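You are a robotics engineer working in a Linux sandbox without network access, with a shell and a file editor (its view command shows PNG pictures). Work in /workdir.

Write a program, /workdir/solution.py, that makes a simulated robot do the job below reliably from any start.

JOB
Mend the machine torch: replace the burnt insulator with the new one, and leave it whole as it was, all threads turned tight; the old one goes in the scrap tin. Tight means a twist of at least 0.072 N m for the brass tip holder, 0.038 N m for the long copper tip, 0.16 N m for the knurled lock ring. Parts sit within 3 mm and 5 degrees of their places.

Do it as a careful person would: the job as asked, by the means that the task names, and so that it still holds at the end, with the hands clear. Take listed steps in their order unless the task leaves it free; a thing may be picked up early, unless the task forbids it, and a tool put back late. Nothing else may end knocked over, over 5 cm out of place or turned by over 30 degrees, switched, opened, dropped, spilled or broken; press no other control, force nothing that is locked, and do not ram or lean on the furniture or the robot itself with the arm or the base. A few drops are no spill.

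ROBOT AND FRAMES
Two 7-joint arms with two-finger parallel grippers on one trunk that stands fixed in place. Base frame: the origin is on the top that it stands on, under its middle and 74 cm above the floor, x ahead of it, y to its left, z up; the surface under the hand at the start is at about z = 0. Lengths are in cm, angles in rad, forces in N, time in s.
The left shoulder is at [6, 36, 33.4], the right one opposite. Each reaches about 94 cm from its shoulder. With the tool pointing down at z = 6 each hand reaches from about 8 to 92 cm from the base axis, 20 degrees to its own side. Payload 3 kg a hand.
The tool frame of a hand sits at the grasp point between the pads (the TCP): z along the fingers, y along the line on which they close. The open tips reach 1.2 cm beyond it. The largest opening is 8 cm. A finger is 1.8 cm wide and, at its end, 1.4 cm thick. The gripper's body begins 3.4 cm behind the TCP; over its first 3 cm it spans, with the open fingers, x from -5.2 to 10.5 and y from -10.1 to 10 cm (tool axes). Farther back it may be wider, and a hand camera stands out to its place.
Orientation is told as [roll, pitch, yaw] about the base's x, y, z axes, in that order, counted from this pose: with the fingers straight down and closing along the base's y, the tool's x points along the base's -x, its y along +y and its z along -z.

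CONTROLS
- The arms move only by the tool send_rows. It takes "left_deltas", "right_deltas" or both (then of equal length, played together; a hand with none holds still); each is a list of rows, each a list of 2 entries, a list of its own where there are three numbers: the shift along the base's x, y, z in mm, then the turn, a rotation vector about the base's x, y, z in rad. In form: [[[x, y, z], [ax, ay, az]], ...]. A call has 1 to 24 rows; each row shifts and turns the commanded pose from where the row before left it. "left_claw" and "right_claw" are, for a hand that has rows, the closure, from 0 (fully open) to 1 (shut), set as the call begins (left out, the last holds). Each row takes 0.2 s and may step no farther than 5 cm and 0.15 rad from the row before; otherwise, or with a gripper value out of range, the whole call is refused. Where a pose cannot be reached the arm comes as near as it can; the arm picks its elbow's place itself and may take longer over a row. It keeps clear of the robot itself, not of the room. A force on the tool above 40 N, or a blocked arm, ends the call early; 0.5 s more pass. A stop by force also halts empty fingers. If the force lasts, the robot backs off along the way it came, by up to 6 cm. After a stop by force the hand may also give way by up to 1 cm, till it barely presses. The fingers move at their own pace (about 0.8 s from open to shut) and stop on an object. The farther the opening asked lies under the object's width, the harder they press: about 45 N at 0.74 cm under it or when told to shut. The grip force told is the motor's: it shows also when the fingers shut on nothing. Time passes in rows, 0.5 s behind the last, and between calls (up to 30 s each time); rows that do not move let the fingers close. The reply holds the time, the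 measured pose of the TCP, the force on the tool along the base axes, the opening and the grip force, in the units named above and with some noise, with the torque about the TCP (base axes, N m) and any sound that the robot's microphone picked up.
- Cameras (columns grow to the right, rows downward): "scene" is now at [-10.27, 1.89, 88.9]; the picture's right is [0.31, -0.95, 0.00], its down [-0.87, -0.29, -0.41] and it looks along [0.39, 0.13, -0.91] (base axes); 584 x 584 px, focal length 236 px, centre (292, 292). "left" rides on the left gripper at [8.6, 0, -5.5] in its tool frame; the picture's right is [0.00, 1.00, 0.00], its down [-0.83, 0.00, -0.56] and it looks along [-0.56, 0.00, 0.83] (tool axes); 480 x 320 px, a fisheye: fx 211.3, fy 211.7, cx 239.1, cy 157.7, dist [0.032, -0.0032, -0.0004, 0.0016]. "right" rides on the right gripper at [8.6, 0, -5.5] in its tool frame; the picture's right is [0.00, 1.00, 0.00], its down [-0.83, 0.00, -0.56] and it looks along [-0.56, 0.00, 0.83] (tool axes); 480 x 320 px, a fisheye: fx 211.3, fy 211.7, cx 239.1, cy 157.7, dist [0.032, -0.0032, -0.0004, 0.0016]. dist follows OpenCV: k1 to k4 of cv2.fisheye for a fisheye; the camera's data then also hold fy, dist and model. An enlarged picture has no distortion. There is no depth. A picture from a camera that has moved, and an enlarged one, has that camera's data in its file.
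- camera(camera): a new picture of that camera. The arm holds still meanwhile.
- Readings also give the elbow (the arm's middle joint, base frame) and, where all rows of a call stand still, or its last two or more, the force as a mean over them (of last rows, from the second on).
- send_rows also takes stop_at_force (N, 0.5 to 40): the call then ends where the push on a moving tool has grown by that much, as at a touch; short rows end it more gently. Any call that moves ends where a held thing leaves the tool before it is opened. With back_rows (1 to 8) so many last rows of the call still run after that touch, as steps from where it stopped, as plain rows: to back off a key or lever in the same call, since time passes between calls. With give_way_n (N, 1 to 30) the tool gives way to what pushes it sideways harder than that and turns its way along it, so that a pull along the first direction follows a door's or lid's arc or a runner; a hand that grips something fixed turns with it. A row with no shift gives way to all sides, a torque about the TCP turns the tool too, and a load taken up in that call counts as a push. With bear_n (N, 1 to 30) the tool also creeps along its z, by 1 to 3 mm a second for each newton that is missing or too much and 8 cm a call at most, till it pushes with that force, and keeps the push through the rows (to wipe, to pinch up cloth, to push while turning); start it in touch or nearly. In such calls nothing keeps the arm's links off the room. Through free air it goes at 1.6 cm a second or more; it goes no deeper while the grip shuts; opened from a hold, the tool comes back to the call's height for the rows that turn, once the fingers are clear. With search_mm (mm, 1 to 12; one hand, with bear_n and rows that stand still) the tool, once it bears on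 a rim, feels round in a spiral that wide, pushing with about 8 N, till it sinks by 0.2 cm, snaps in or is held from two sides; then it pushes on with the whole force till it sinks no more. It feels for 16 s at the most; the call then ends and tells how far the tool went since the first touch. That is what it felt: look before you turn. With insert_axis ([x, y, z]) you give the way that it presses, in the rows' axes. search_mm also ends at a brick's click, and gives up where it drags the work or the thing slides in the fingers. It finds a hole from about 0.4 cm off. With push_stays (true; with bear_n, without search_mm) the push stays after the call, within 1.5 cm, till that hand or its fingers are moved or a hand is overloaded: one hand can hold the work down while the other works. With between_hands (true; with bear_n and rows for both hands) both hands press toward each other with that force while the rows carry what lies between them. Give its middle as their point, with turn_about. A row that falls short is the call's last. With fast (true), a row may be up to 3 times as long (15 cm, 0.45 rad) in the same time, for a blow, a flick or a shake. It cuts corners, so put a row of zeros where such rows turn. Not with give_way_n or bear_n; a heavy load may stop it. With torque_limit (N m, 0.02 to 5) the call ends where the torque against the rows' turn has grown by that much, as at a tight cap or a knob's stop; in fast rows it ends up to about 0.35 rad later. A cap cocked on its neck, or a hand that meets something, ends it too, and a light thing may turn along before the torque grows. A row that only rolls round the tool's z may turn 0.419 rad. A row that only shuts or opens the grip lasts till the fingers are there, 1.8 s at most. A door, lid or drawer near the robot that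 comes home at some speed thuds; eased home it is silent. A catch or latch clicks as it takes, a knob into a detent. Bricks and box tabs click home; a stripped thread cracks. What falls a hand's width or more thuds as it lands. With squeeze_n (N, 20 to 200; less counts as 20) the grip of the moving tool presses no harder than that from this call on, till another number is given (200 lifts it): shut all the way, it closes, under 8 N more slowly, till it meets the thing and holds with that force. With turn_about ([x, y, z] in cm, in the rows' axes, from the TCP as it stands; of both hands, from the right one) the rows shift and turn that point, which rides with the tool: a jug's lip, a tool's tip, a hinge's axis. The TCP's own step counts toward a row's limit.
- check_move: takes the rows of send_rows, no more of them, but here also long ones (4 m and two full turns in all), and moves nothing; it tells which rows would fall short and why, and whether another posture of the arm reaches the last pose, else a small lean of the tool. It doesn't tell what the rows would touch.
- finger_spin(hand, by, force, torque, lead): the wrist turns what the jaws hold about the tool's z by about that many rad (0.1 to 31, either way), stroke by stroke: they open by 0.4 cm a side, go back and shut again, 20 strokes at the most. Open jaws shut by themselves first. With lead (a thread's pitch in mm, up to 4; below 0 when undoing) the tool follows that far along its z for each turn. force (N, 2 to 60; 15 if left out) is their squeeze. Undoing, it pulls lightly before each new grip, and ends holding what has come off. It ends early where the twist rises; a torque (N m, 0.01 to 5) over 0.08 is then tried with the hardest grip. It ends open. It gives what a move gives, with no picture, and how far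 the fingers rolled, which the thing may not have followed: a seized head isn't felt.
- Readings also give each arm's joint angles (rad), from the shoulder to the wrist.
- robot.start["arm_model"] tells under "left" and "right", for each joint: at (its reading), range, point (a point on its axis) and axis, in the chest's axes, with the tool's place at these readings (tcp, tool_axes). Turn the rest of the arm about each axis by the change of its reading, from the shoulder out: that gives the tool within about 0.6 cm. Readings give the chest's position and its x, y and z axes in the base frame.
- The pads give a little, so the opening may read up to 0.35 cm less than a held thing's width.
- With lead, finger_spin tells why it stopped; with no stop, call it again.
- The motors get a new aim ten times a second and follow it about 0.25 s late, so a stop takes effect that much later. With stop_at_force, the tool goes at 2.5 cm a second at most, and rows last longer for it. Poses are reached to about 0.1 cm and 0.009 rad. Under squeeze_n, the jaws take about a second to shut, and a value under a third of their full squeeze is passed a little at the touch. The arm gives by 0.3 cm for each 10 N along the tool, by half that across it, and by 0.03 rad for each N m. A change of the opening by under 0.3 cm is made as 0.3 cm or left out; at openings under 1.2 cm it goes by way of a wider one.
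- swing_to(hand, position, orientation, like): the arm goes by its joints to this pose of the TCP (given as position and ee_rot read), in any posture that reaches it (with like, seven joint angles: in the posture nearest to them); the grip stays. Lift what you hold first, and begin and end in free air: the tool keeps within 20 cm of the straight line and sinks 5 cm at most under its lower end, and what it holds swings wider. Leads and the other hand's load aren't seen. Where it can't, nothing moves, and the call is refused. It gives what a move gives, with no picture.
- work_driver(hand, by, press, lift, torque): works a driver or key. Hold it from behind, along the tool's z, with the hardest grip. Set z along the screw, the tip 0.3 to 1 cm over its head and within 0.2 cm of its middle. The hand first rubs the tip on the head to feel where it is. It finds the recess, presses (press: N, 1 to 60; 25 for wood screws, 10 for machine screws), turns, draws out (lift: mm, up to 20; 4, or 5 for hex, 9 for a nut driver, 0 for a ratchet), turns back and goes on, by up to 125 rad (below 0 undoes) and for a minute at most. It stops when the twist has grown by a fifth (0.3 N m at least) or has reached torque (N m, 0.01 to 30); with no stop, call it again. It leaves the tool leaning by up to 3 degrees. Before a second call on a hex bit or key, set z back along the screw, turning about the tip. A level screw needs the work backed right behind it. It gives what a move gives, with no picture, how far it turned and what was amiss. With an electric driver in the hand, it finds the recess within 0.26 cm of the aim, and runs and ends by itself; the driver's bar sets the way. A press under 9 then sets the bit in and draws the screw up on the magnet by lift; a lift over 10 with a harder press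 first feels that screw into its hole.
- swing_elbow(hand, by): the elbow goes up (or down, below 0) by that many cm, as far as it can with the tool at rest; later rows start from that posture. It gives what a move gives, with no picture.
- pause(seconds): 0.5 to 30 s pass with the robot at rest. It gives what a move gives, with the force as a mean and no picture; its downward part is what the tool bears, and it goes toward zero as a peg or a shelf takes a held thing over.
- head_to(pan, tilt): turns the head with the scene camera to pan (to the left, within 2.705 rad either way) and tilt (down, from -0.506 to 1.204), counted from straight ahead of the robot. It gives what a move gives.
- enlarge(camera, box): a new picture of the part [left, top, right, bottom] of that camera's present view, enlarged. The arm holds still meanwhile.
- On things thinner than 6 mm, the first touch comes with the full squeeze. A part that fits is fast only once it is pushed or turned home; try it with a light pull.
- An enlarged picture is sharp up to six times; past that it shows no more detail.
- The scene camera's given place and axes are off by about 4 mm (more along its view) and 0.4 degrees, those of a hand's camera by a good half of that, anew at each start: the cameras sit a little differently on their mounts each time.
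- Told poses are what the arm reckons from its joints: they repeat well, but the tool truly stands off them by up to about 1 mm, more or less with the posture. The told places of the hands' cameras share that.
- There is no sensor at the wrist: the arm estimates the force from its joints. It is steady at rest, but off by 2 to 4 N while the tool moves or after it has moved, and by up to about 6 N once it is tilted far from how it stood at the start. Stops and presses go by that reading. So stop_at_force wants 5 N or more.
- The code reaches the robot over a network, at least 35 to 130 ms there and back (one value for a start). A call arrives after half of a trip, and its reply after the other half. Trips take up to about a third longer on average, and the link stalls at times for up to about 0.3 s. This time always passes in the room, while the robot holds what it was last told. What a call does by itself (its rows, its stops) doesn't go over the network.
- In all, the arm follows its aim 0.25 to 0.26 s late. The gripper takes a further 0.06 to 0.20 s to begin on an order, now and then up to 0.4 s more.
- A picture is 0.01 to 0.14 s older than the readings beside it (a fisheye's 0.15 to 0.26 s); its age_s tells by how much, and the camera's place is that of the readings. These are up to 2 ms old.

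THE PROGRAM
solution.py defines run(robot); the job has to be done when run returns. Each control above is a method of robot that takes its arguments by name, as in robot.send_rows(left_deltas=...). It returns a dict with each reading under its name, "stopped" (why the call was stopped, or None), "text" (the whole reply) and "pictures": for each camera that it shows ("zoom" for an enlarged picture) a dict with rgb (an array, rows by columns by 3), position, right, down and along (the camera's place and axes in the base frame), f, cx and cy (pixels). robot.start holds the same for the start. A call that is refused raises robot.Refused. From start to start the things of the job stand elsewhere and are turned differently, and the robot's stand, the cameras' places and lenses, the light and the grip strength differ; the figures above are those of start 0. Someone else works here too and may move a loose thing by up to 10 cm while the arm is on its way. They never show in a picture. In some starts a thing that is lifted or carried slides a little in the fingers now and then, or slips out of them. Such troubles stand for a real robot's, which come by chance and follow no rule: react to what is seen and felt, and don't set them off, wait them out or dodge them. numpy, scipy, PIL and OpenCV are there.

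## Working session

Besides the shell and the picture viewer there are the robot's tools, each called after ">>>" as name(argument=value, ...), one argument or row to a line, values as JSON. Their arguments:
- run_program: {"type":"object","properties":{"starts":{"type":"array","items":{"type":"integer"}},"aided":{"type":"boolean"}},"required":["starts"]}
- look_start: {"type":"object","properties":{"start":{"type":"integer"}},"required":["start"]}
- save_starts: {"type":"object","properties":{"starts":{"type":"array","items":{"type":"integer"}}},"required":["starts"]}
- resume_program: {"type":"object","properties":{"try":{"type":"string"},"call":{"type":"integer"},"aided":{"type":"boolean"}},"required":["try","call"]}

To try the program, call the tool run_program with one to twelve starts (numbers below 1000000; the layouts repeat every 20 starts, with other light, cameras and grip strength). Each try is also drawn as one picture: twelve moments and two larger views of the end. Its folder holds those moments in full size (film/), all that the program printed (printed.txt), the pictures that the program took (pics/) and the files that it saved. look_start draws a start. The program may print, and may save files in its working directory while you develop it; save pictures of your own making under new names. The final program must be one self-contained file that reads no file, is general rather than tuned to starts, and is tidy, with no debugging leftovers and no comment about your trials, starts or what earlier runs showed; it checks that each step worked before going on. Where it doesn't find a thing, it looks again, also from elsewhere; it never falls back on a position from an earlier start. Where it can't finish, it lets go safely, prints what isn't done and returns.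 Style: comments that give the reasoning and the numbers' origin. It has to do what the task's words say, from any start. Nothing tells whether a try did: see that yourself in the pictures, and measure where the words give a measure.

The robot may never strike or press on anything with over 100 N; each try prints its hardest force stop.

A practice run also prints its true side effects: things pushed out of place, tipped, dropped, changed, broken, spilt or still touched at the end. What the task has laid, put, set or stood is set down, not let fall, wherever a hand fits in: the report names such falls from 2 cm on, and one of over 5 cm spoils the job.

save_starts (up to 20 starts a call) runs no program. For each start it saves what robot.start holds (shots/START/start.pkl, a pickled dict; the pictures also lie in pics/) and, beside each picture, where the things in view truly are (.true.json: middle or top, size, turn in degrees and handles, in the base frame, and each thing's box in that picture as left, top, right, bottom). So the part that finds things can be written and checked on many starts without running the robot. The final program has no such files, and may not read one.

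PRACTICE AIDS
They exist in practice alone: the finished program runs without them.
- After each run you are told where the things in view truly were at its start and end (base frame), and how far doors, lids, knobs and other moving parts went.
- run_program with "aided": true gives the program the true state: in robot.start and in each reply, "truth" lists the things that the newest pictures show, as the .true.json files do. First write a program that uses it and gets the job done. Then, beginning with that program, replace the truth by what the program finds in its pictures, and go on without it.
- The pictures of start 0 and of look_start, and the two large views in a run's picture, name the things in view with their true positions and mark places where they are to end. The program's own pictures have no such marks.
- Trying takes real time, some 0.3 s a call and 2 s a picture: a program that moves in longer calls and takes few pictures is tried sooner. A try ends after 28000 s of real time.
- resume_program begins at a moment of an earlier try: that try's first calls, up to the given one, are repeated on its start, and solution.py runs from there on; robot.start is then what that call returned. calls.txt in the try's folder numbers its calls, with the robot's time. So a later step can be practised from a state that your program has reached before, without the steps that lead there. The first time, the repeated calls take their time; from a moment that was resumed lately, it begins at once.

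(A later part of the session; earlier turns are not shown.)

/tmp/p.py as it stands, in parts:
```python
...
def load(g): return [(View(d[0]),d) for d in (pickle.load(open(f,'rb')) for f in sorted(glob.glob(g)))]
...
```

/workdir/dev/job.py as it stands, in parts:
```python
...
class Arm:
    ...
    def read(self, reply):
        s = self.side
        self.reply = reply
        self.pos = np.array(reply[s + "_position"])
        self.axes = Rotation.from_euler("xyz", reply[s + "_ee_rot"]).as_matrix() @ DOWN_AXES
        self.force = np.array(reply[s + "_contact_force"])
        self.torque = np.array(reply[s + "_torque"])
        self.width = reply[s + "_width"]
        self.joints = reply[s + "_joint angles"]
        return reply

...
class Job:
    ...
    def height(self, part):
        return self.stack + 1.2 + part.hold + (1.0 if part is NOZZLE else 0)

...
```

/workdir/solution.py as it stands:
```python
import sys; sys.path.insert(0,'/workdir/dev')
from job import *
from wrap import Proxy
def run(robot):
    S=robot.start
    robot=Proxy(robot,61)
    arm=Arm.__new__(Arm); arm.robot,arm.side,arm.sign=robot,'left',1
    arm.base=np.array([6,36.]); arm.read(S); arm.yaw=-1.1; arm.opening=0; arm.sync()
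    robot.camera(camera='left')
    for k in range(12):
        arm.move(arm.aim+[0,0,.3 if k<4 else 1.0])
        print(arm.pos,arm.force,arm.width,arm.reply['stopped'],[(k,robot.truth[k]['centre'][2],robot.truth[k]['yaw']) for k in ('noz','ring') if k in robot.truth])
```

View /tmp/m.png

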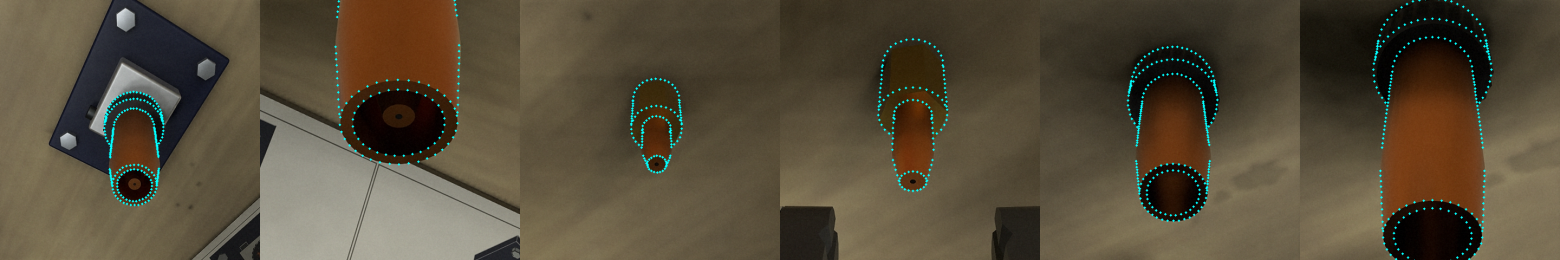

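```bash
cd /workdir && cp dev/job.py dev/job_aided_old.py
cat > dev/p1_geometry.py <<'E'
"""Mend the machine torch: swap its burnt insulator for the new one and scrap the old.

From the neck up the torch is: insulator and gas diffuser (both loose on a stem), tip
holder (screwed on, the tip screwed into it), nozzle (loose) and lock ring (screwed on
over the nozzle's flange). The parts come off from the top, wait on the table and go
back in the reverse order. The tip stays in its holder and the ring on its nozzle.

One arm does all the work on the torch, so only that arm needs the torch's axis to a
fraction of a millimetre. The other carries what lies out of the first one's reach.

Lengths are in cm, angles in rad, forces in N, twists in N m. A hand's pose is the array
[x, y, z, yaw, pitch]. The sizes of things are measured from pictures and by touch.
"""
import cv2
import numpy as np
from scipy.spatial.transform import Rotation

UP = np.array([0.0, 0.0, 1.0])
TURN = 2 * np.pi


class GiveUp(Exception):
    """The job cannot go on; the text says why."""


class Slipped(Exception):
    """The carried part is no longer in the fingers."""


# ---------------------------------------------------------------- geometry

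def unit(v):
    return v / np.linalg.norm(v, axis=-1, keepdims=True)


def wrap(angle):
    return (angle + np.pi) % TURN - np.pi


def at(xy, z):
    return np.array([xy[0], xy[1], z], float)


def pose(xy, z, yaw, pitch=0.0):
    return np.array([xy[0], xy[1], z, yaw, pitch], float)


def raised(p, z):
    """The same pose at another height."""
    return pose(p, z, p[3], p[4])


def line(a, b, step=4.0, turn=0.14):
    """Poses from a (left out) to b, within a row's limits of 5 cm and 0.15 rad."""
    n = max(np.linalg.norm(b[:3] - a[:3]) / step, np.linalg.norm(b[3:] - a[3:]) / turn)
    return list(np.linspace(a, b, max(1, int(np.ceil(n))) + 1)[1:])


def tool_axes(yaw, pitch):
    """The tool's x, y, z as columns. A positive pitch lifts the camera's side."""
    return Rotation.from_euler("yz", [pitch, yaw]).as_matrix() * [-1, 1, -1]


def lattice(xs, ys, zs):
    return np.stack(np.meshgrid(xs, ys, zs), -1).reshape(-1, 3).astype(float)


def around(reach, step):
    """The offsets from -reach to reach, zero among them."""
    n = round(reach / step)
    return np.arange(-n, n + 1) * step


def local(points, place):
    """Coordinates along and across a thing that stands at place = (x, y, yaw)."""
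    d, c, s = points[..., :2] - place[:2], np.cos(place[2]), np.sin(place[2])
    return d @ [c, s], d @ [-s, c]


def placed(points, places):
    """A thing's own points in the base frame, for each of the places (x, y, yaw)."""
    x, y, yaw = places.T[..., None]
    c, s, (a, b, z) = np.cos(yaw), np.sin(yaw), points.T
    return np.stack(np.broadcast_arrays(x + c * a - s * b, y + s * a + c * b, z), -1)


# ---------------------------------------------------------------- the things

# Colour tests. They take log(red/green), log(blue/green) and log(green), each less the
# table's, which cancels a camera's cast and exposure. Each bound lies about halfway
# between the table (0, 0, 0) and the material, whose usual values are given.
def is_green(a, b, light):
    return (a < -0.25) & (b < 0.1)  # (-0.55, -0.25)


def is_copper(a, b, light):
    return (a > 0.25) & (b < -0.2)  # (0.5, -0.6)


def is_brass(a, b, light):
    return (a > 0.05) & (b < -0.3)  # (0.2, -0.8); copper passes too


def is_red(a, b, light):
    return (a > 0.25) & (b > -0.1)  # (0.55, 0.2)


def is_blue(a, b, light):
    return (a < 0.05) & (b > 0.25)  # (-0.15, 0.5)


def is_paper(a, b, light):
    return (a > -0.25) & (b > 0.08) & (light > -0.4)  # (-0.05, 0.2, 0.3)


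def is_dark(a, b, light):
    return light < -0.7  # -1.2 and less


def is_pale(a, b, light):
    """White in the hand's shade takes on the table's hue, so only rule the others out."""
    return (np.abs(a) < 0.2) & (b > -0.15)


class Part:
    """A round part of the torch.

    profile: (height, radius) from its foot up; bore: the radius of its hole;
    seat: the height of its foot on the torch; hold: the TCP's height over its foot;
    widths: the least and the most that the gripper reads when it holds the part.
    """

    def __init__(self, name, profile, bore, colour, seat, hold, widths):
        self.name, self.profile, self.bore = name, np.array(profile, float), bore
        self.colour, self.seat, self.hold, self.widths = colour, seat, hold, widths
        self.height, self.radius = self.profile.max(0)
        self.opening = widths[1] + 1.4  # 0.7 to spare on each side


# The short parts are held with the finger tips (1.2 beyond the TCP) just over their foot,
# the nozzle on its straight wall with its top 0.8 under the gripper's body.
OLD = Part("burnt insulator", [(0, 0.96), (1.0, 0.96)], 0.58, is_dark, 7.0, 1.4, (1.6, 2.1))
NEW = Part("new insulator", [(0, 0.96), (1.0, 0.96)], 0.58, is_green, 7.0, 1.4, (1.6, 2.1))
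DIFFUSER = Part("gas diffuser", [(0, 0.95), (1.6, 0.95)], 0.57, is_pale, 8.0, 1.45, (1.6, 2.1))
HOLDER = Part("tip holder", [(0, 0.85), (2.2, 0.85), (2.2, 0.47), (3.6, 0.47), (4.4, 0.29)],
              0, is_brass, 9.6, 1.5, (1.35, 1.95))
NOZZLE = Part("nozzle", [(0, 1.87), (1.7, 1.87), (1.7, 1.28), (6.4, 1.28), (8.8, 1.03)],
              0.81, is_copper, 5.4, 5.9, (1.9, 2.85))  # with the lock ring round its foot
TORCH = Part("torch", [(0, 1.85), (1.7, 1.85), (1.7, 1.28), (7.25, 1.28), (9.65, 1.03)],
             0.81, is_copper, 4.55, 6.75, NOZZLE.widths)  # ring and nozzle, screwed down

STEM_TOP = 10.5  # the end of the stud on the bare stem
RING_SAG = 0.9  # the loose ring hangs this far under the lifted nozzle's foot
RING_TIGHT, RING_LOOSE, RING_PITCH = 5.4, 6.3, 0.15  # heights of its middle: 6 turns apart
HOLDER_LOOSE, HOLDER_PITCH = 10.15, 0.125  # its foot's height where the thread begins
PLATE, BLOCK, TIN = (4.5, 6.0, 1.0), (2.4, 2.4, 2.7), (6.0, 5.0, 3.0)  # half sides and top
TIN_FLOOR = 0.4
LEAFLET_HALF, LEAFLET_TOP, LEAFLET_DEPTH, LEAFLET_LEAN = 21.0, 26.5, 19.3, 0.53


def shell(low, high, gap=1.0):
    """Points on the faces of a box."""
    points = lattice(*[np.linspace(a, b, int(np.ceil((b - a) / gap)) + 1) for a, b in zip(low, high)])
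    return points[(np.isclose(points, low) | np.isclose(points, high)).any(1)]


# The hand in tool axes: the gripper's body in two steps, the box on its back, the camera
# and the wrist.
HAND = np.vstack([shell([-1.9, -10.3, -6], [1.9, 10.3, -3.6]), shell([-2.8, -10.5, -11], [2.8, 10.5, -6], 2),
                  shell([-5.3, -2, -8.6], [-3, 2, -4.8]), shell([7.5, -1.3, -8.6], [11, 1.3, -5.3]),
                  shell([-4.5, -4.5, -27], [4.5, 4.5, -11], 2.5)])


def finger_points(opening):
    w = opening / 2
    finger = np.vstack([shell([-0.9, w, -0.8], [0.9, w + 1.4, 1.2], 0.7),
                        shell([-1.1, w + 0.8, -3.6], [1.1, w + 2.6, -1.6])])
    return np.vstack([finger, finger * [1, -1, 1]])


# Obstacles are functions that give, for points, a lower bound of the distance from them.
def post(xy, radius, top):
    xy = np.array(xy[:2], float)
    return lambda p: np.maximum(np.linalg.norm(p[..., :2] - xy, axis=-1) - radius, p[..., 2] - top)


def slab(place, size, hollow=False):
    def distance(p):
        a, b = local(p, place)
        out = np.maximum(np.abs(a) - size[0], np.abs(b) - size[1])
        return np.maximum(np.abs(out + 0.3) - 0.3 if hollow else out, p[..., 2] - size[2])
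    return distance


def easel(place):
    """The leaflet, by the middle of its foot line; it leans back towards its own +y."""
    def distance(p):
        a, b = local(p, place)
        face = (LEAFLET_LEAN * p[..., 2] - b) / np.hypot(1, LEAFLET_LEAN)
        return np.max([np.abs(a) - LEAFLET_HALF, face, p[..., 2] - LEAFLET_TOP, b - LEAFLET_DEPTH], 0)
    return distance

E
cat > dev/p2_vision.py <<'E'

# ---------------------------------------------------------------- seeing

FINGER_ROW = 205  # the fingers and the gripper's body fill a hand camera's picture from here down
EDGE = 0.03  # a slope of the log picture that is well over the grain's and the wood's


class View:
    """A picture with its camera's data. wood is the table's colour for that camera."""

    def __init__(self, picture, eye_error, wood):
        self.rgb, self.wood = picture["rgb"], wood
        self.eye = np.array(picture["position"]) + eye_error
        self.axes = unit(np.array([picture[k] for k in ("right", "down", "along")], float))
        self.focal = np.array([picture["f"], picture.get("fy") or picture["f"]])
        self.middle = np.array([picture["cx"], picture["cy"]])
        self.lens = picture["dist"] if picture.get("model") == "fisheye" else None

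    def project(self, points):
        d = (points - self.eye) @ self.axes.T
        r = np.maximum(np.hypot(d[..., 0], d[..., 1]), 1e-9)
        angle = np.minimum(np.arctan2(r, d[..., 2]), 1.5)
        if self.lens is None:
            radius = np.tan(angle)
        else:
            radius = angle * (1 + np.polyval([*self.lens[::-1], 0], angle * angle))
        return self.middle + self.focal * d[..., :2] * (radius / r)[..., None]

    def shows(self, points):
        """Which points fall in the part of a fisheye picture that the hand leaves free."""
        uv = self.project(points)
        return (np.linalg.norm(uv - self.middle, axis=-1) < 225) & (uv[..., 1] > 2) & (uv[..., 1] < FINGER_ROW)

    def sample(self, image, points):
        """The image's values where the points fall; zero outside it."""
        uv = self.project(points).astype(np.float32).reshape(-1, points.shape[-2], 2)
        found = cv2.remap(image.astype(np.float32), uv, None, cv2.INTER_LINEAR)
        return found.reshape(points.shape[:-1] + image.shape[2:])

    def logs(self, blur):
        """In logarithms an edge is as strong in the shade as in the light."""
        return np.log(cv2.GaussianBlur(self.rgb.astype(np.float32), (0, 0), blur) + 8)

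    def colours(self):
        red, green, blue = self.logs(0.8).transpose(2, 0, 1)
        return np.dstack([red - green, blue - green, green]) - self.wood

    def mask(self, colour):
        return colour(*self.colours().transpose(2, 0, 1))

    def edges(self, blur):
        """Cosine and sine of twice the gradient's direction, fading out where it is weak."""
        logs = self.logs(blur)
        gx, gy = (cv2.Sobel(logs, cv2.CV_32F, *order) * blur / 8 for order in ((1, 0), (0, 1)))
        xx, yy, xy = (gx * gx).mean(2), (gy * gy).mean(2), (gx * gy).mean(2)
        return np.dstack([xx - yy, 2 * xy]) / (xx + yy + EDGE ** 2)[..., None]


def border(size, grow, z):
    """Points round a rectangle of the given half sides, grown by so much."""
    x, y = size[0] + grow, size[1] + grow
    return shell([-x, -y, -1], [x, y, 1], 2)[:, :2].repeat(1, 0) @ np.eye(2, 3) + z * UP


def leaflet_border(grow):
    """Points along the foot and up the lower half of both sides of the leaflet's face."""
    foot = [(a, 0, 0) for a in np.linspace(-20, 20, 21)]
    sides = [(s * (LEAFLET_HALF + grow), LEAFLET_LEAN * z, z) for s in (-1, 1) for z in range(2, 12)]
    return np.vstack([np.array(foot) + [0, -grow, 0], sides])


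def locate(views, colour, inside, outside, places):
    """Find a large thing by its colour: the place (x, y, yaw) at which most of the points
    just inside its border show the colour and fewest of those just outside do.

    Starts from the best of the given places and returns the place and a score up to 1.
    """
    masks = [cv2.GaussianBlur(v.mask(colour).astype(np.float32), (0, 0), 1.5) for v in views]

    def share(points):
        shown = [v.shows(points) for v in views]
        hits = sum(s * v.sample(m, points) for v, m, s in zip(views, masks, shown))
        return (hits / np.maximum(sum(shown), 1)).mean(-1)

    for reach in (1.5, 0.5, 0.0):
        scores = np.concatenate([share(placed(inside, p)) - share(placed(outside, p))
                                 for p in np.array_split(places, len(places) // 2000 + 1)])
        best = places[scores.argmax()]
        places = best + reach * lattice(around(1, 0.25), around(1, 0.25), around(0.12, 0.03))
    return best, scores.max()


def outline(part, foot, axis, eye):
    """The part's edges that the eye sees, as points from its foot and their tangents."""
    to_eye = eye - foot
    across = to_eye - (to_eye @ axis) * axis
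    u = unit(across)
    v = np.cross(axis, u)
    heights, radii = part.profile.T
    square = np.r_[True, np.diff(heights) == 0] | np.r_[np.diff(heights) == 0, True]
    rims = list(part.profile[square])
    if part.bore:
        rims.append((part.height * (to_eye @ axis > part.height / 2), part.bore))
    points, tangents = [], []
    for h, r in rims:
        a = np.linspace(0, TURN, int(14 + 22 * r), endpoint=False)[:, None]
        points.append(h * axis + r * (np.cos(a) * u + np.sin(a) * v))
        tangents.append(np.cos(a) * v - np.sin(a) * u)
    for (h0, r0), (h1, r1) in zip(part.profile[:-1], part.profile[1:]):
        if h1 == h0:
            continue
        # A cone's wall turns away from the eye where the cosine of the angle from u is:
        cosine = (r0 + (r1 - r0) * (to_eye @ axis - h0) / (h1 - h0)) / np.linalg.norm(across)
        for side in (-1, 1) if abs(cosine) < 1 else ():
            w = cosine * u + side * np.sqrt(1 - cosine ** 2) * v
            a, b = h0 * axis + r0 * w, h1 * axis + r1 * w
            points.append(a + np.linspace(0.1, 0.9, int(2 + 4 * (h1 - h0)))[:, None] * (b - a))
            tangents.append(np.tile(unit(b - a), (len(points[-1]), 1)))
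    points, tangents = np.vstack(points), np.vstack(tangents)
    rays = points[:, None] + unit(to_eye - points)[:, None] * np.arange(0.1, 9, 0.1)[:, None]
    along = rays @ axis
    wall = np.interp(along, heights, radii, left=0, right=0)
    seen = (np.linalg.norm(rays - along[..., None] * axis, axis=-1) > wall - 0.03).all(1)
    return points[seen], tangents[seen]


def match(view, edges, part, feet, axis):
    """For each foot, how well the picture's edges run along the part's outline (up to 1)."""
    foot = feet.mean(0)
    points, tangents = outline(part, foot, axis, view.eye)
    du, dv = (view.project(foot + points + 0.01 * tangents) - view.project(foot + points)).T
    angle = 2 * np.arctan2(dv, du)
    found = view.sample(edges, feet[:, None] + points)
    return -(found[..., 0] * np.cos(angle) + found[..., 1] * np.sin(angle)).mean(1)


def fit(view, part, foot, reach):
    """The upright part's foot within reach of a guess, coarse to fine, and its score."""
    pixels_per_cm = view.focal[0] / np.linalg.norm(foot - view.eye)
    for reach, step in ((reach, 0.08), (0.25, 0.04), (0.06, 0.015)):
        feet = foot + lattice(around(reach, step), around(reach, step), [0])
        scores = match(view, view.edges(max(1.0, 0.6 * step * pixels_per_cm)), part, feet, UP)
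        foot = feet[scores.argmax()]
    return foot, scores.max()


def colour_share(view, part, foot, axis=UP):
    """How much of the part's wall that faces the eye has the part's colour."""
    u = unit(np.cross(axis, np.cross(view.eye - foot, axis)))
    heights = np.linspace(0.25, 0.8, 8) * part.height
    wall = [foot + h * axis + np.interp(h, *part.profile.T) * (np.cos(a) * u + np.sin(a) * np.cross(axis, u))
            for h in heights for a in (-0.6, -0.2, 0.2, 0.6)]
    return view.sample(view.mask(part.colour), np.array(wall)).mean()

E
python3 - <<'E'
s=open('/workdir/dev/p2_vision.py').read()
s=s.replace('''    x, y = size[0] + grow, size[1] + grow
    return shell([-x, -y, -1], [x, y, 1], 2)[:, :2].repeat(1, 0) @ np.eye(2, 3) + z * UP
''','''    steps = np.linspace(-1, 1, 7)
    points = lattice(steps, steps, [0])
    return points[np.abs(points).max(1) == 1] * (np.array(size) + grow) + z * UP
''')
open('/workdir/dev/p2_vision.py','w').write(s)
E
cat > /tmp/s.py <<'E'
exec(open('/workdir/dev/p1_geometry.py').read()); exec(open('/workdir/dev/p2_vision.py').read())
import pickle,glob,time
for run in sorted(glob.glob('runs/019_start*'),key=lambda s:int(s.split('start')[1]))+['runs/016_start1','runs/016_start16']:
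    D=[pickle.load(open(f,'rb')) for f in sorted(glob.glob(run+'/*_survey*.pkl'))]; t=D[-1][4]; t0=time.time()
    v=View(D[0][0],0,0); P=lattice(np.arange(14,38),np.arange(-20,20),[0]); wood=np.median(v.sample(v.colours(),P[v.shows(P)]),0)
    V=[View(d[0],0,wood) for d in D]
    L,sl=locate(V,is_paper,leaflet_border(-.9),leaflet_border(.9),lattice(np.arange(30,64,1.5),np.arange(-40,41,4),around(.7,.07)-np.pi/2))
    y=np.radians(t['leaf']['yaw']); Lt=np.r_[np.array(t['leaf']['centre'][:2])-9.65*np.array([-np.sin(y),np.cos(y)]),y]
    G=lattice(np.arange(10,60,1.5),np.arange(-42,43,1.5),np.arange(0,np.pi,np.pi/8)); G=G[easel(L)(G*[1,1,0])>3]
    T,st=locate(V,is_blue,border(PLATE,-.7,PLATE[2]),border(PLATE,1,PLATE[2]/2),G)
    N,sn=locate(V,is_red,border(TIN,-.8,TIN[2]),border(TIN,1.2,TIN[2]/2),G)
    w=lambda a:round(np.degrees((a+np.pi/2)%np.pi-np.pi/2))
    print(run[-2:],'leaf',np.round(local(L,Lt),1),w(L[2]-y),round(sl,2),'torch',(T[:2]-t['noz']['centre'][:2]).round(1),w(T[2]),round(st,2),'tin',(N[:2]-t['tin']['centre'][:2]).round(1),w(N[2]-np.radians(t['tin']['yaw'])),round(sn,2),round(time.time()-t0,1))
E
python3 /tmp/s.py
```

```text
t0 leaf [0. 0.] -2 0.82 torch [-0.1 -0.2] -1 0.76 tin [ 0.3 -0.4] 0 0.74 0.8
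t2 leaf [ 0.1 -0.4] 0 0.84 torch [-0.4 -0.2] 0 0.81 tin [-0.2 -0.3] 0 0.92 0.8
t3 leaf [ 4.9 -0.6] 2 0.42 torch [-0.8  0.1] -1 0.73 tin [-0.4 -0.3] -1 0.91 0.8
t4 leaf [ 0.1 -0.3] 0 0.88 torch [-0.5 -0.2] 0 0.69 tin [-0.2 -0.4] -1 0.81 0.8
t5 leaf [ 0.7 -0. ] 0 0.85 torch [ 0.  -0.6] 0 0.76 tin [ 0.3 -0.9] -1 0.89 0.8
t6 leaf [-0.3 -0.3] -2 0.79 torch [-0.4  0. ] 0 0.75 tin [-0.2 -0.3] 0 0.9 0.8
t7 leaf [ 0.2 -0.6] 0 0.86 torch [-0.9 -0.2] -1 0.76 tin [-0.6 -0.3] 0 0.77 0.9
t8 leaf [ 0.7 -0. ] 0 0.6 torch [-0.5 -0.4] 1 0.75 tin [-0.2 -0.2] -1 0.78 0.9
t9 leaf [ 0.1 -0.6] -1 0.75 torch [-0.5 -0.2] 0 0.67 tin [-0.1 -0.6] -2 0.82 0.9
10 leaf [-0.1  0.3] 0 0.75 torch [-0.1 -0.1] 0 0.79 tin [0.  0.1] -1 0.91 0.9
11 leaf [0.6 0. ] 0 0.71 torch [-0.4 -0.2] 0 0.79 tin [-0.1 -0.1] -1 0.93 0.9
12 leaf [ 0.5 -0. ] 1 0.81 torch [-0.2 -0.4] 0 0.77 tin [-0.1 -0.4] 0 0.88 0.8
t1 leaf [0.4 0.3] 0 0.78 torch [-0.1 -0.2] -1 0.8 tin [ 0.1 -0.1] 0 0.83 0.9
16 leaf [ 0.2 -0.6] -1 0.94 torch [-0.6 -0.2] 0 0.73 tin [-0.4 -0.5] 0 0.92 0.9
```

```bash
cd /workdir && ls -la . dev runs | head -100
```

```text
.:
total 40
drwxr-xr-x  7 agent agent 4096 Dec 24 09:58 .
drwxr-xr-x 22 root  root  4096 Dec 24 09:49 ..
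drwxr-xr-x  3 agent agent 4096 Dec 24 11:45 dev
drwxr-xr-x  2 agent agent 4096 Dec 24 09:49 pics
drwxr-xr-x 49 agent agent 4096 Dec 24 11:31 runs
drwxr-xr-x 22 agent agent 4096 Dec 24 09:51 shots
-rw-r--r--  1 agent agent  572 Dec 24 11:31 solution.py
drwxr-xr-x  3 agent agent 4096 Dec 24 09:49 start0

dev:
total 116
drwxr-xr-x 3 agent agent  4096 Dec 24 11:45 .
drwxr-xr-x 7 agent agent  4096 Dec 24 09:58 ..
drwxr-xr-x 2 agent agent  4096 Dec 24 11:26 __pycache__
-rw-r--r-- 1 agent agent 23591 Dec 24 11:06 job.py
-rw-r--r-- 1 agent agent 23591 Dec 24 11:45 job_aided_old.py
-rw-r--r-- 1 agent agent  2035 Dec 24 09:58 kin.py
-rwxr-xr-x 1 agent agent   497 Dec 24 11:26 lg.sh
-rw-r--r-- 1 agent agent  4434 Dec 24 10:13 lib.py
-rw-r--r-- 1 agent agent   567 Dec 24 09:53 mont.py
-rw-r--r-- 1 agent agent  7750 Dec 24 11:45 p1_geometry.py
-rw-r--r-- 1 agent agent  7596 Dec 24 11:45 p2_vision.py
-rw-r--r-- 1 agent agent   601 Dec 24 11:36 pk.py
-rw-r--r-- 1 agent agent   275 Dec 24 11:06 sol_aided.py
-rw-r--r-- 1 agent agent  4770 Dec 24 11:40 vis.py
-rw-r--r-- 1 agent agent  2044 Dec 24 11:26 wrap.py

runs:
total 196
drwxr-xr-x 49 agent agent 4096 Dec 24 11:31 .
drwxr-xr-x  7 agent agent 4096 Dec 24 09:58 ..
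drwxr-xr-x  4 agent agent 4096 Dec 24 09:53 002_start0
drwxr-xr-x  4 agent agent 4096 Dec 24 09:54 003_start7
drwxr-xr-x  4 agent agent 4096 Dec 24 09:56 004_start10
drwxr-xr-x  4 agent agent 4096 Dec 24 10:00 005_start0
drwxr-xr-x  4 agent agent 4096 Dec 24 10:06 006_start0
drwxr-xr-x  3 agent agent 4096 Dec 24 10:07 007_start0
drwxr-xr-x  4 agent agent 4096 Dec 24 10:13 008_start0
drwxr-xr-x  4 agent agent 4096 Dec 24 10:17 009_start0
drwxr-xr-x  4 agent agent 4096 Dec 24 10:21 010_start0
drwxr-xr-x  4 agent agent 4096 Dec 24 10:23 011_start2
drwxr-xr-x  4 agent agent 4096 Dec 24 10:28 012_start0
drwxr-xr-x  4 agent agent 4096 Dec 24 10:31 013_start0
drwxr-xr-x  4 agent agent 4096 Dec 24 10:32 014_start0
drwxr-xr-x  4 agent agent 4096 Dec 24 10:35 015_start0
drwxr-xr-x  4 agent agent 4096 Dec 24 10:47 016_start1
drwxr-xr-x  4 agent agent 4096 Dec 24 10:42 016_start16
drwxr-xr-x  4 agent agent 4096 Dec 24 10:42 016_start4
drwxr-xr-x  4 agent agent 4096 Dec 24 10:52 017_start1
drwxr-xr-x  4 agent agent 4096 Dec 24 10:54 018_start1
drwxr-xr-x  4 agent agent 4096 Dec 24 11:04 018_start4
drwxr-xr-x  4 agent agent 4096 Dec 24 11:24 019_start0
drwxr-xr-x  4 agent agent 4096 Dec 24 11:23 019_start10
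drwxr-xr-x  4 agent agent 4096 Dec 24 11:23 019_start11
drwxr-xr-x  4 agent agent 4096 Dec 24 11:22 019_start12
drwxr-xr-x  4 agent agent 4096 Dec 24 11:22 019_start2
drwxr-xr-x  4 agent agent 4096 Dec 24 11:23 019_start3
drwxr-xr-x  4 agent agent 4096 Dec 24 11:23 019_start4
drwxr-xr-x  4 agent agent 4096 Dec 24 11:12 019_start5
drwxr-xr-x  4 agent agent 4096 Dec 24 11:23 019_start6
drwxr-xr-x  4 agent agent 4096 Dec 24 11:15 019_start7
drwxr-xr-x  4 agent agent 4096 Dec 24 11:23 019_start8
drwxr-xr-x  4 agent agent 4096 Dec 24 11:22 019_start9
drwxr-xr-x  4 agent agent 4096 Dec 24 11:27 020_start4
drwxr-xr-x  4 agent agent 4096 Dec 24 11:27 020_start6
drwxr-xr-x  4 agent agent 4096 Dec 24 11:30 021_start20
drwxr-xr-x  4 agent agent 4096 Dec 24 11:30 021_start21
drwxr-xr-x  4 agent agent 4096 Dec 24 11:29 021_start22
drwxr-xr-x  4 agent agent 4096 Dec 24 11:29 021_start23
drwxr-xr-x  4 agent agent 4096 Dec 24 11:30 021_start24
drwxr-xr-x  4 agent agent 4096 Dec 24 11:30 021_start25
drwxr-xr-x  4 agent agent 4096 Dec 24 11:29 021_start26
drwxr-xr-x  4 agent agent 4096 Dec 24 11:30 021_start27
drwxr-xr-x  4 agent agent 4096 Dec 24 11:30 021_start28
drwxr-xr-x  4 agent agent 4096 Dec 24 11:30 021_start29
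drwxr-xr-x  4 agent agent 4096 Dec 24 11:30 021_start30
drwxr-xr-x  4 agent agent 4096 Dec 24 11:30 021_start5
drwxr-xr-x  4 agent agent 4096 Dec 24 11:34 022_start5
```

```bash
cd /workdir && cat dev/p1_geometry.py
```

```text
"""Mend the machine torch: swap its burnt insulator for the new one and scrap the old.

From the neck up the torch is: insulator and gas diffuser (both loose on a stem), tip
holder (screwed on, the tip screwed into it), nozzle (loose) and lock ring (screwed on
over the nozzle's flange). The parts come off from the top, wait on the table and go
back in the reverse order. The tip stays in its holder and the ring on its nozzle.

One arm does all the work on the torch, so only that arm needs the torch's axis to a
fraction of a millimetre. The other carries what lies out of the first one's reach.

Lengths are in cm, angles in rad, forces in N, twists in N m. A hand's pose is the array
[x, y, z, yaw, pitch]. The sizes of things are measured from pictures and by touch.
"""
import cv2
import numpy as np
from scipy.spatial.transform import Rotation

UP = np.array([0.0, 0.0, 1.0])
TURN = 2 * np.pi


class GiveUp(Exception):
    """The job cannot go on; the text says why."""


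class Slipped(Exception):
    """The carried part is no longer in the fingers."""


# ---------------------------------------------------------------- geometry

def unit(v):
    return v / np.linalg.norm(v, axis=-1, keepdims=True)


def wrap(angle):
    return (angle + np.pi) % TURN - np.pi


def at(xy, z):
    return np.array([xy[0], xy[1], z], float)


def pose(xy, z, yaw, pitch=0.0):
    return np.array([xy[0], xy[1], z, yaw, pitch], float)


def raised(p, z):
    """The same pose at another height."""
    return pose(p, z, p[3], p[4])


def line(a, b, step=4.0, turn=0.14):
    """Poses from a (left out) to b, within a row's limits of 5 cm and 0.15 rad."""
    n = max(np.linalg.norm(b[:3] - a[:3]) / step, np.linalg.norm(b[3:] - a[3:]) / turn)
    return list(np.linspace(a, b, max(1, int(np.ceil(n))) + 1)[1:])


def tool_axes(yaw, pitch):
    """The tool's x, y, z as columns. A positive pitch lifts the camera's side."""
    return Rotation.from_euler("yz", [pitch, yaw]).as_matrix() * [-1, 1, -1]


def lattice(xs, ys, zs):
    return np.stack(np.meshgrid(xs, ys, zs), -1).reshape(-1, 3).astype(float)


def around(reach, step):
    """The offsets from -reach to reach, zero among them."""
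    n = round(reach / step)
    return np.arange(-n, n + 1) * step


def local(points, place):
    """Coordinates along and across a thing that stands at place = (x, y, yaw)."""
    d, c, s = points[..., :2] - place[:2], np.cos(place[2]), np.sin(place[2])
    return d @ [c, s], d @ [-s, c]


def placed(points, places):
    """A thing's own points in the base frame, for each of the places (x, y, yaw)."""
    x, y, yaw = places.T[..., None]
    c, s, (a, b, z) = np.cos(yaw), np.sin(yaw), points.T
    return np.stack(np.broadcast_arrays(x + c * a - s * b, y + s * a + c * b, z), -1)


# ---------------------------------------------------------------- the things

# Colour tests. They take log(red/green), log(blue/green) and log(green), each less the
# table's, which cancels a camera's cast and exposure. Each bound lies about halfway
# between the table (0, 0, 0) and the material, whose usual values are given.
def is_green(a, b, light):
    return (a < -0.25) & (b < 0.1)  # (-0.55, -0.25)


def is_copper(a, b, light):
    return (a > 0.25) & (b < -0.2)  # (0.5, -0.6)


def is_brass(a, b, light):
    return (a > 0.05) & (b < -0.3)  # (0.2, -0.8); copper passes too


def is_red(a, b, light):
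    return (a > 0.25) & (b > -0.1)  # (0.55, 0.2)


def is_blue(a, b, light):
    return (a < 0.05) & (b > 0.25)  # (-0.15, 0.5)


def is_paper(a, b, light):
    return (a > -0.25) & (b > 0.08) & (light > -0.4)  # (-0.05, 0.2, 0.3)


def is_dark(a, b, light):
    return light < -0.7  # -1.2 and less


def is_pale(a, b, light):
    """White in the hand's shade takes on the table's hue, so only rule the others out."""
    return (np.abs(a) < 0.2) & (b > -0.15)


class Part:
    """A round part of the torch.

    profile: (height, radius) from its foot up; bore: the radius of its hole;
    seat: the height of its foot on the torch; hold: the TCP's height over its foot;
    widths: the least and the most that the gripper reads when it holds the part.
    """

    def __init__(self, name, profile, bore, colour, seat, hold, widths):
        self.name, self.profile, self.bore = name, np.array(profile, float), bore
        self.colour, self.seat, self.hold, self.widths = colour, seat, hold, widths
        self.height, self.radius = self.profile.max(0)
        self.opening = widths[1] + 1.4  # 0.7 to spare on each side


# The short parts are held with the finger tips (1.2 beyond the TCP) just over their foot,
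# the nozzle on its straight wall with its top 0.8 under the gripper's body.
OLD = Part("burnt insulator", [(0, 0.96), (1.0, 0.96)], 0.58, is_dark, 7.0, 1.4, (1.6, 2.1))
NEW = Part("new insulator", [(0, 0.96), (1.0, 0.96)], 0.58, is_green, 7.0, 1.4, (1.6, 2.1))
DIFFUSER = Part("gas diffuser", [(0, 0.95), (1.6, 0.95)], 0.57, is_pale, 8.0, 1.45, (1.6, 2.1))
HOLDER = Part("tip holder", [(0, 0.85), (2.2, 0.85), (2.2, 0.47), (3.6, 0.47), (4.4, 0.29)],
              0, is_brass, 9.6, 1.5, (1.35, 1.95))
NOZZLE = Part("nozzle", [(0, 1.87), (1.7, 1.87), (1.7, 1.28), (6.4, 1.28), (8.8, 1.03)],
              0.81, is_copper, 5.4, 5.9, (1.9, 2.85))  # with the lock ring round its foot
TORCH = Part("torch", [(0, 1.85), (1.7, 1.85), (1.7, 1.28), (7.25, 1.28), (9.65, 1.03)],
             0.81, is_copper, 4.55, 6.75, NOZZLE.widths)  # ring and nozzle, screwed down

STEM_TOP = 10.5  # the end of the stud on the bare stem
RING_SAG = 0.9  # the loose ring hangs this far under the lifted nozzle's foot
RING_TIGHT, RING_LOOSE, RING_PITCH = 5.4, 6.3, 0.15  # heights of its middle: 6 turns apart
HOLDER_LOOSE, HOLDER_PITCH = 10.15, 0.125  # its foot's height where the thread begins
PLATE, BLOCK, TIN = (4.5, 6.0, 1.0), (2.4, 2.4, 2.7), (6.0, 5.0, 3.0)  # half sides and top
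TIN_FLOOR = 0.4
LEAFLET_HALF, LEAFLET_TOP, LEAFLET_DEPTH, LEAFLET_LEAN = 21.0, 26.5, 19.3, 0.53


def shell(low, high, gap=1.0):
    """Points on the faces of a box."""
    points = lattice(*[np.linspace(a, b, int(np.ceil((b - a) / gap)) + 1) for a, b in zip(low, high)])
    return points[(np.isclose(points, low) | np.isclose(points, high)).any(1)]


# The hand in tool axes: the gripper's body in two steps, the box on its back, the camera
# and the wrist.
HAND = np.vstack([shell([-1.9, -10.3, -6], [1.9, 10.3, -3.6]), shell([-2.8, -10.5, -11], [2.8, 10.5, -6], 2),
                  shell([-5.3, -2, -8.6], [-3, 2, -4.8]), shell([7.5, -1.3, -8.6], [11, 1.3, -5.3]),
                  shell([-4.5, -4.5, -27], [4.5, 4.5, -11], 2.5)])


def finger_points(opening):
    w = opening / 2
    finger = np.vstack([shell([-0.9, w, -0.8], [0.9, w + 1.4, 1.2], 0.7),
                        shell([-1.1, w + 0.8, -3.6], [1.1, w + 2.6, -1.6])])
    return np.vstack([finger, finger * [1, -1, 1]])


# Obstacles are functions that give, for points, a lower bound of the distance from them.
def post(xy, radius, top):
    xy = np.array(xy[:2], float)
    return lambda p: np.maximum(np.linalg.norm(p[..., :2] - xy, axis=-1) - radius, p[..., 2] - top)


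def slab(place, size, hollow=False):
    def distance(p):
        a, b = local(p, place)
        out = np.maximum(np.abs(a) - size[0], np.abs(b) - size[1])
        return np.maximum(np.abs(out + 0.3) - 0.3 if hollow else out, p[..., 2] - size[2])
    return distance


def easel(place):
    """The leaflet, by the middle of its foot line; it leans back towards its own +y."""
    def distance(p):
        a, b = local(p, place)
        face = (LEAFLET_LEAN * p[..., 2] - b) / np.hypot(1, LEAFLET_LEAN)
        return np.max([np.abs(a) - LEAFLET_HALF, face, p[..., 2] - LEAFLET_TOP, b - LEAFLET_DEPTH], 0)
    return distance
```

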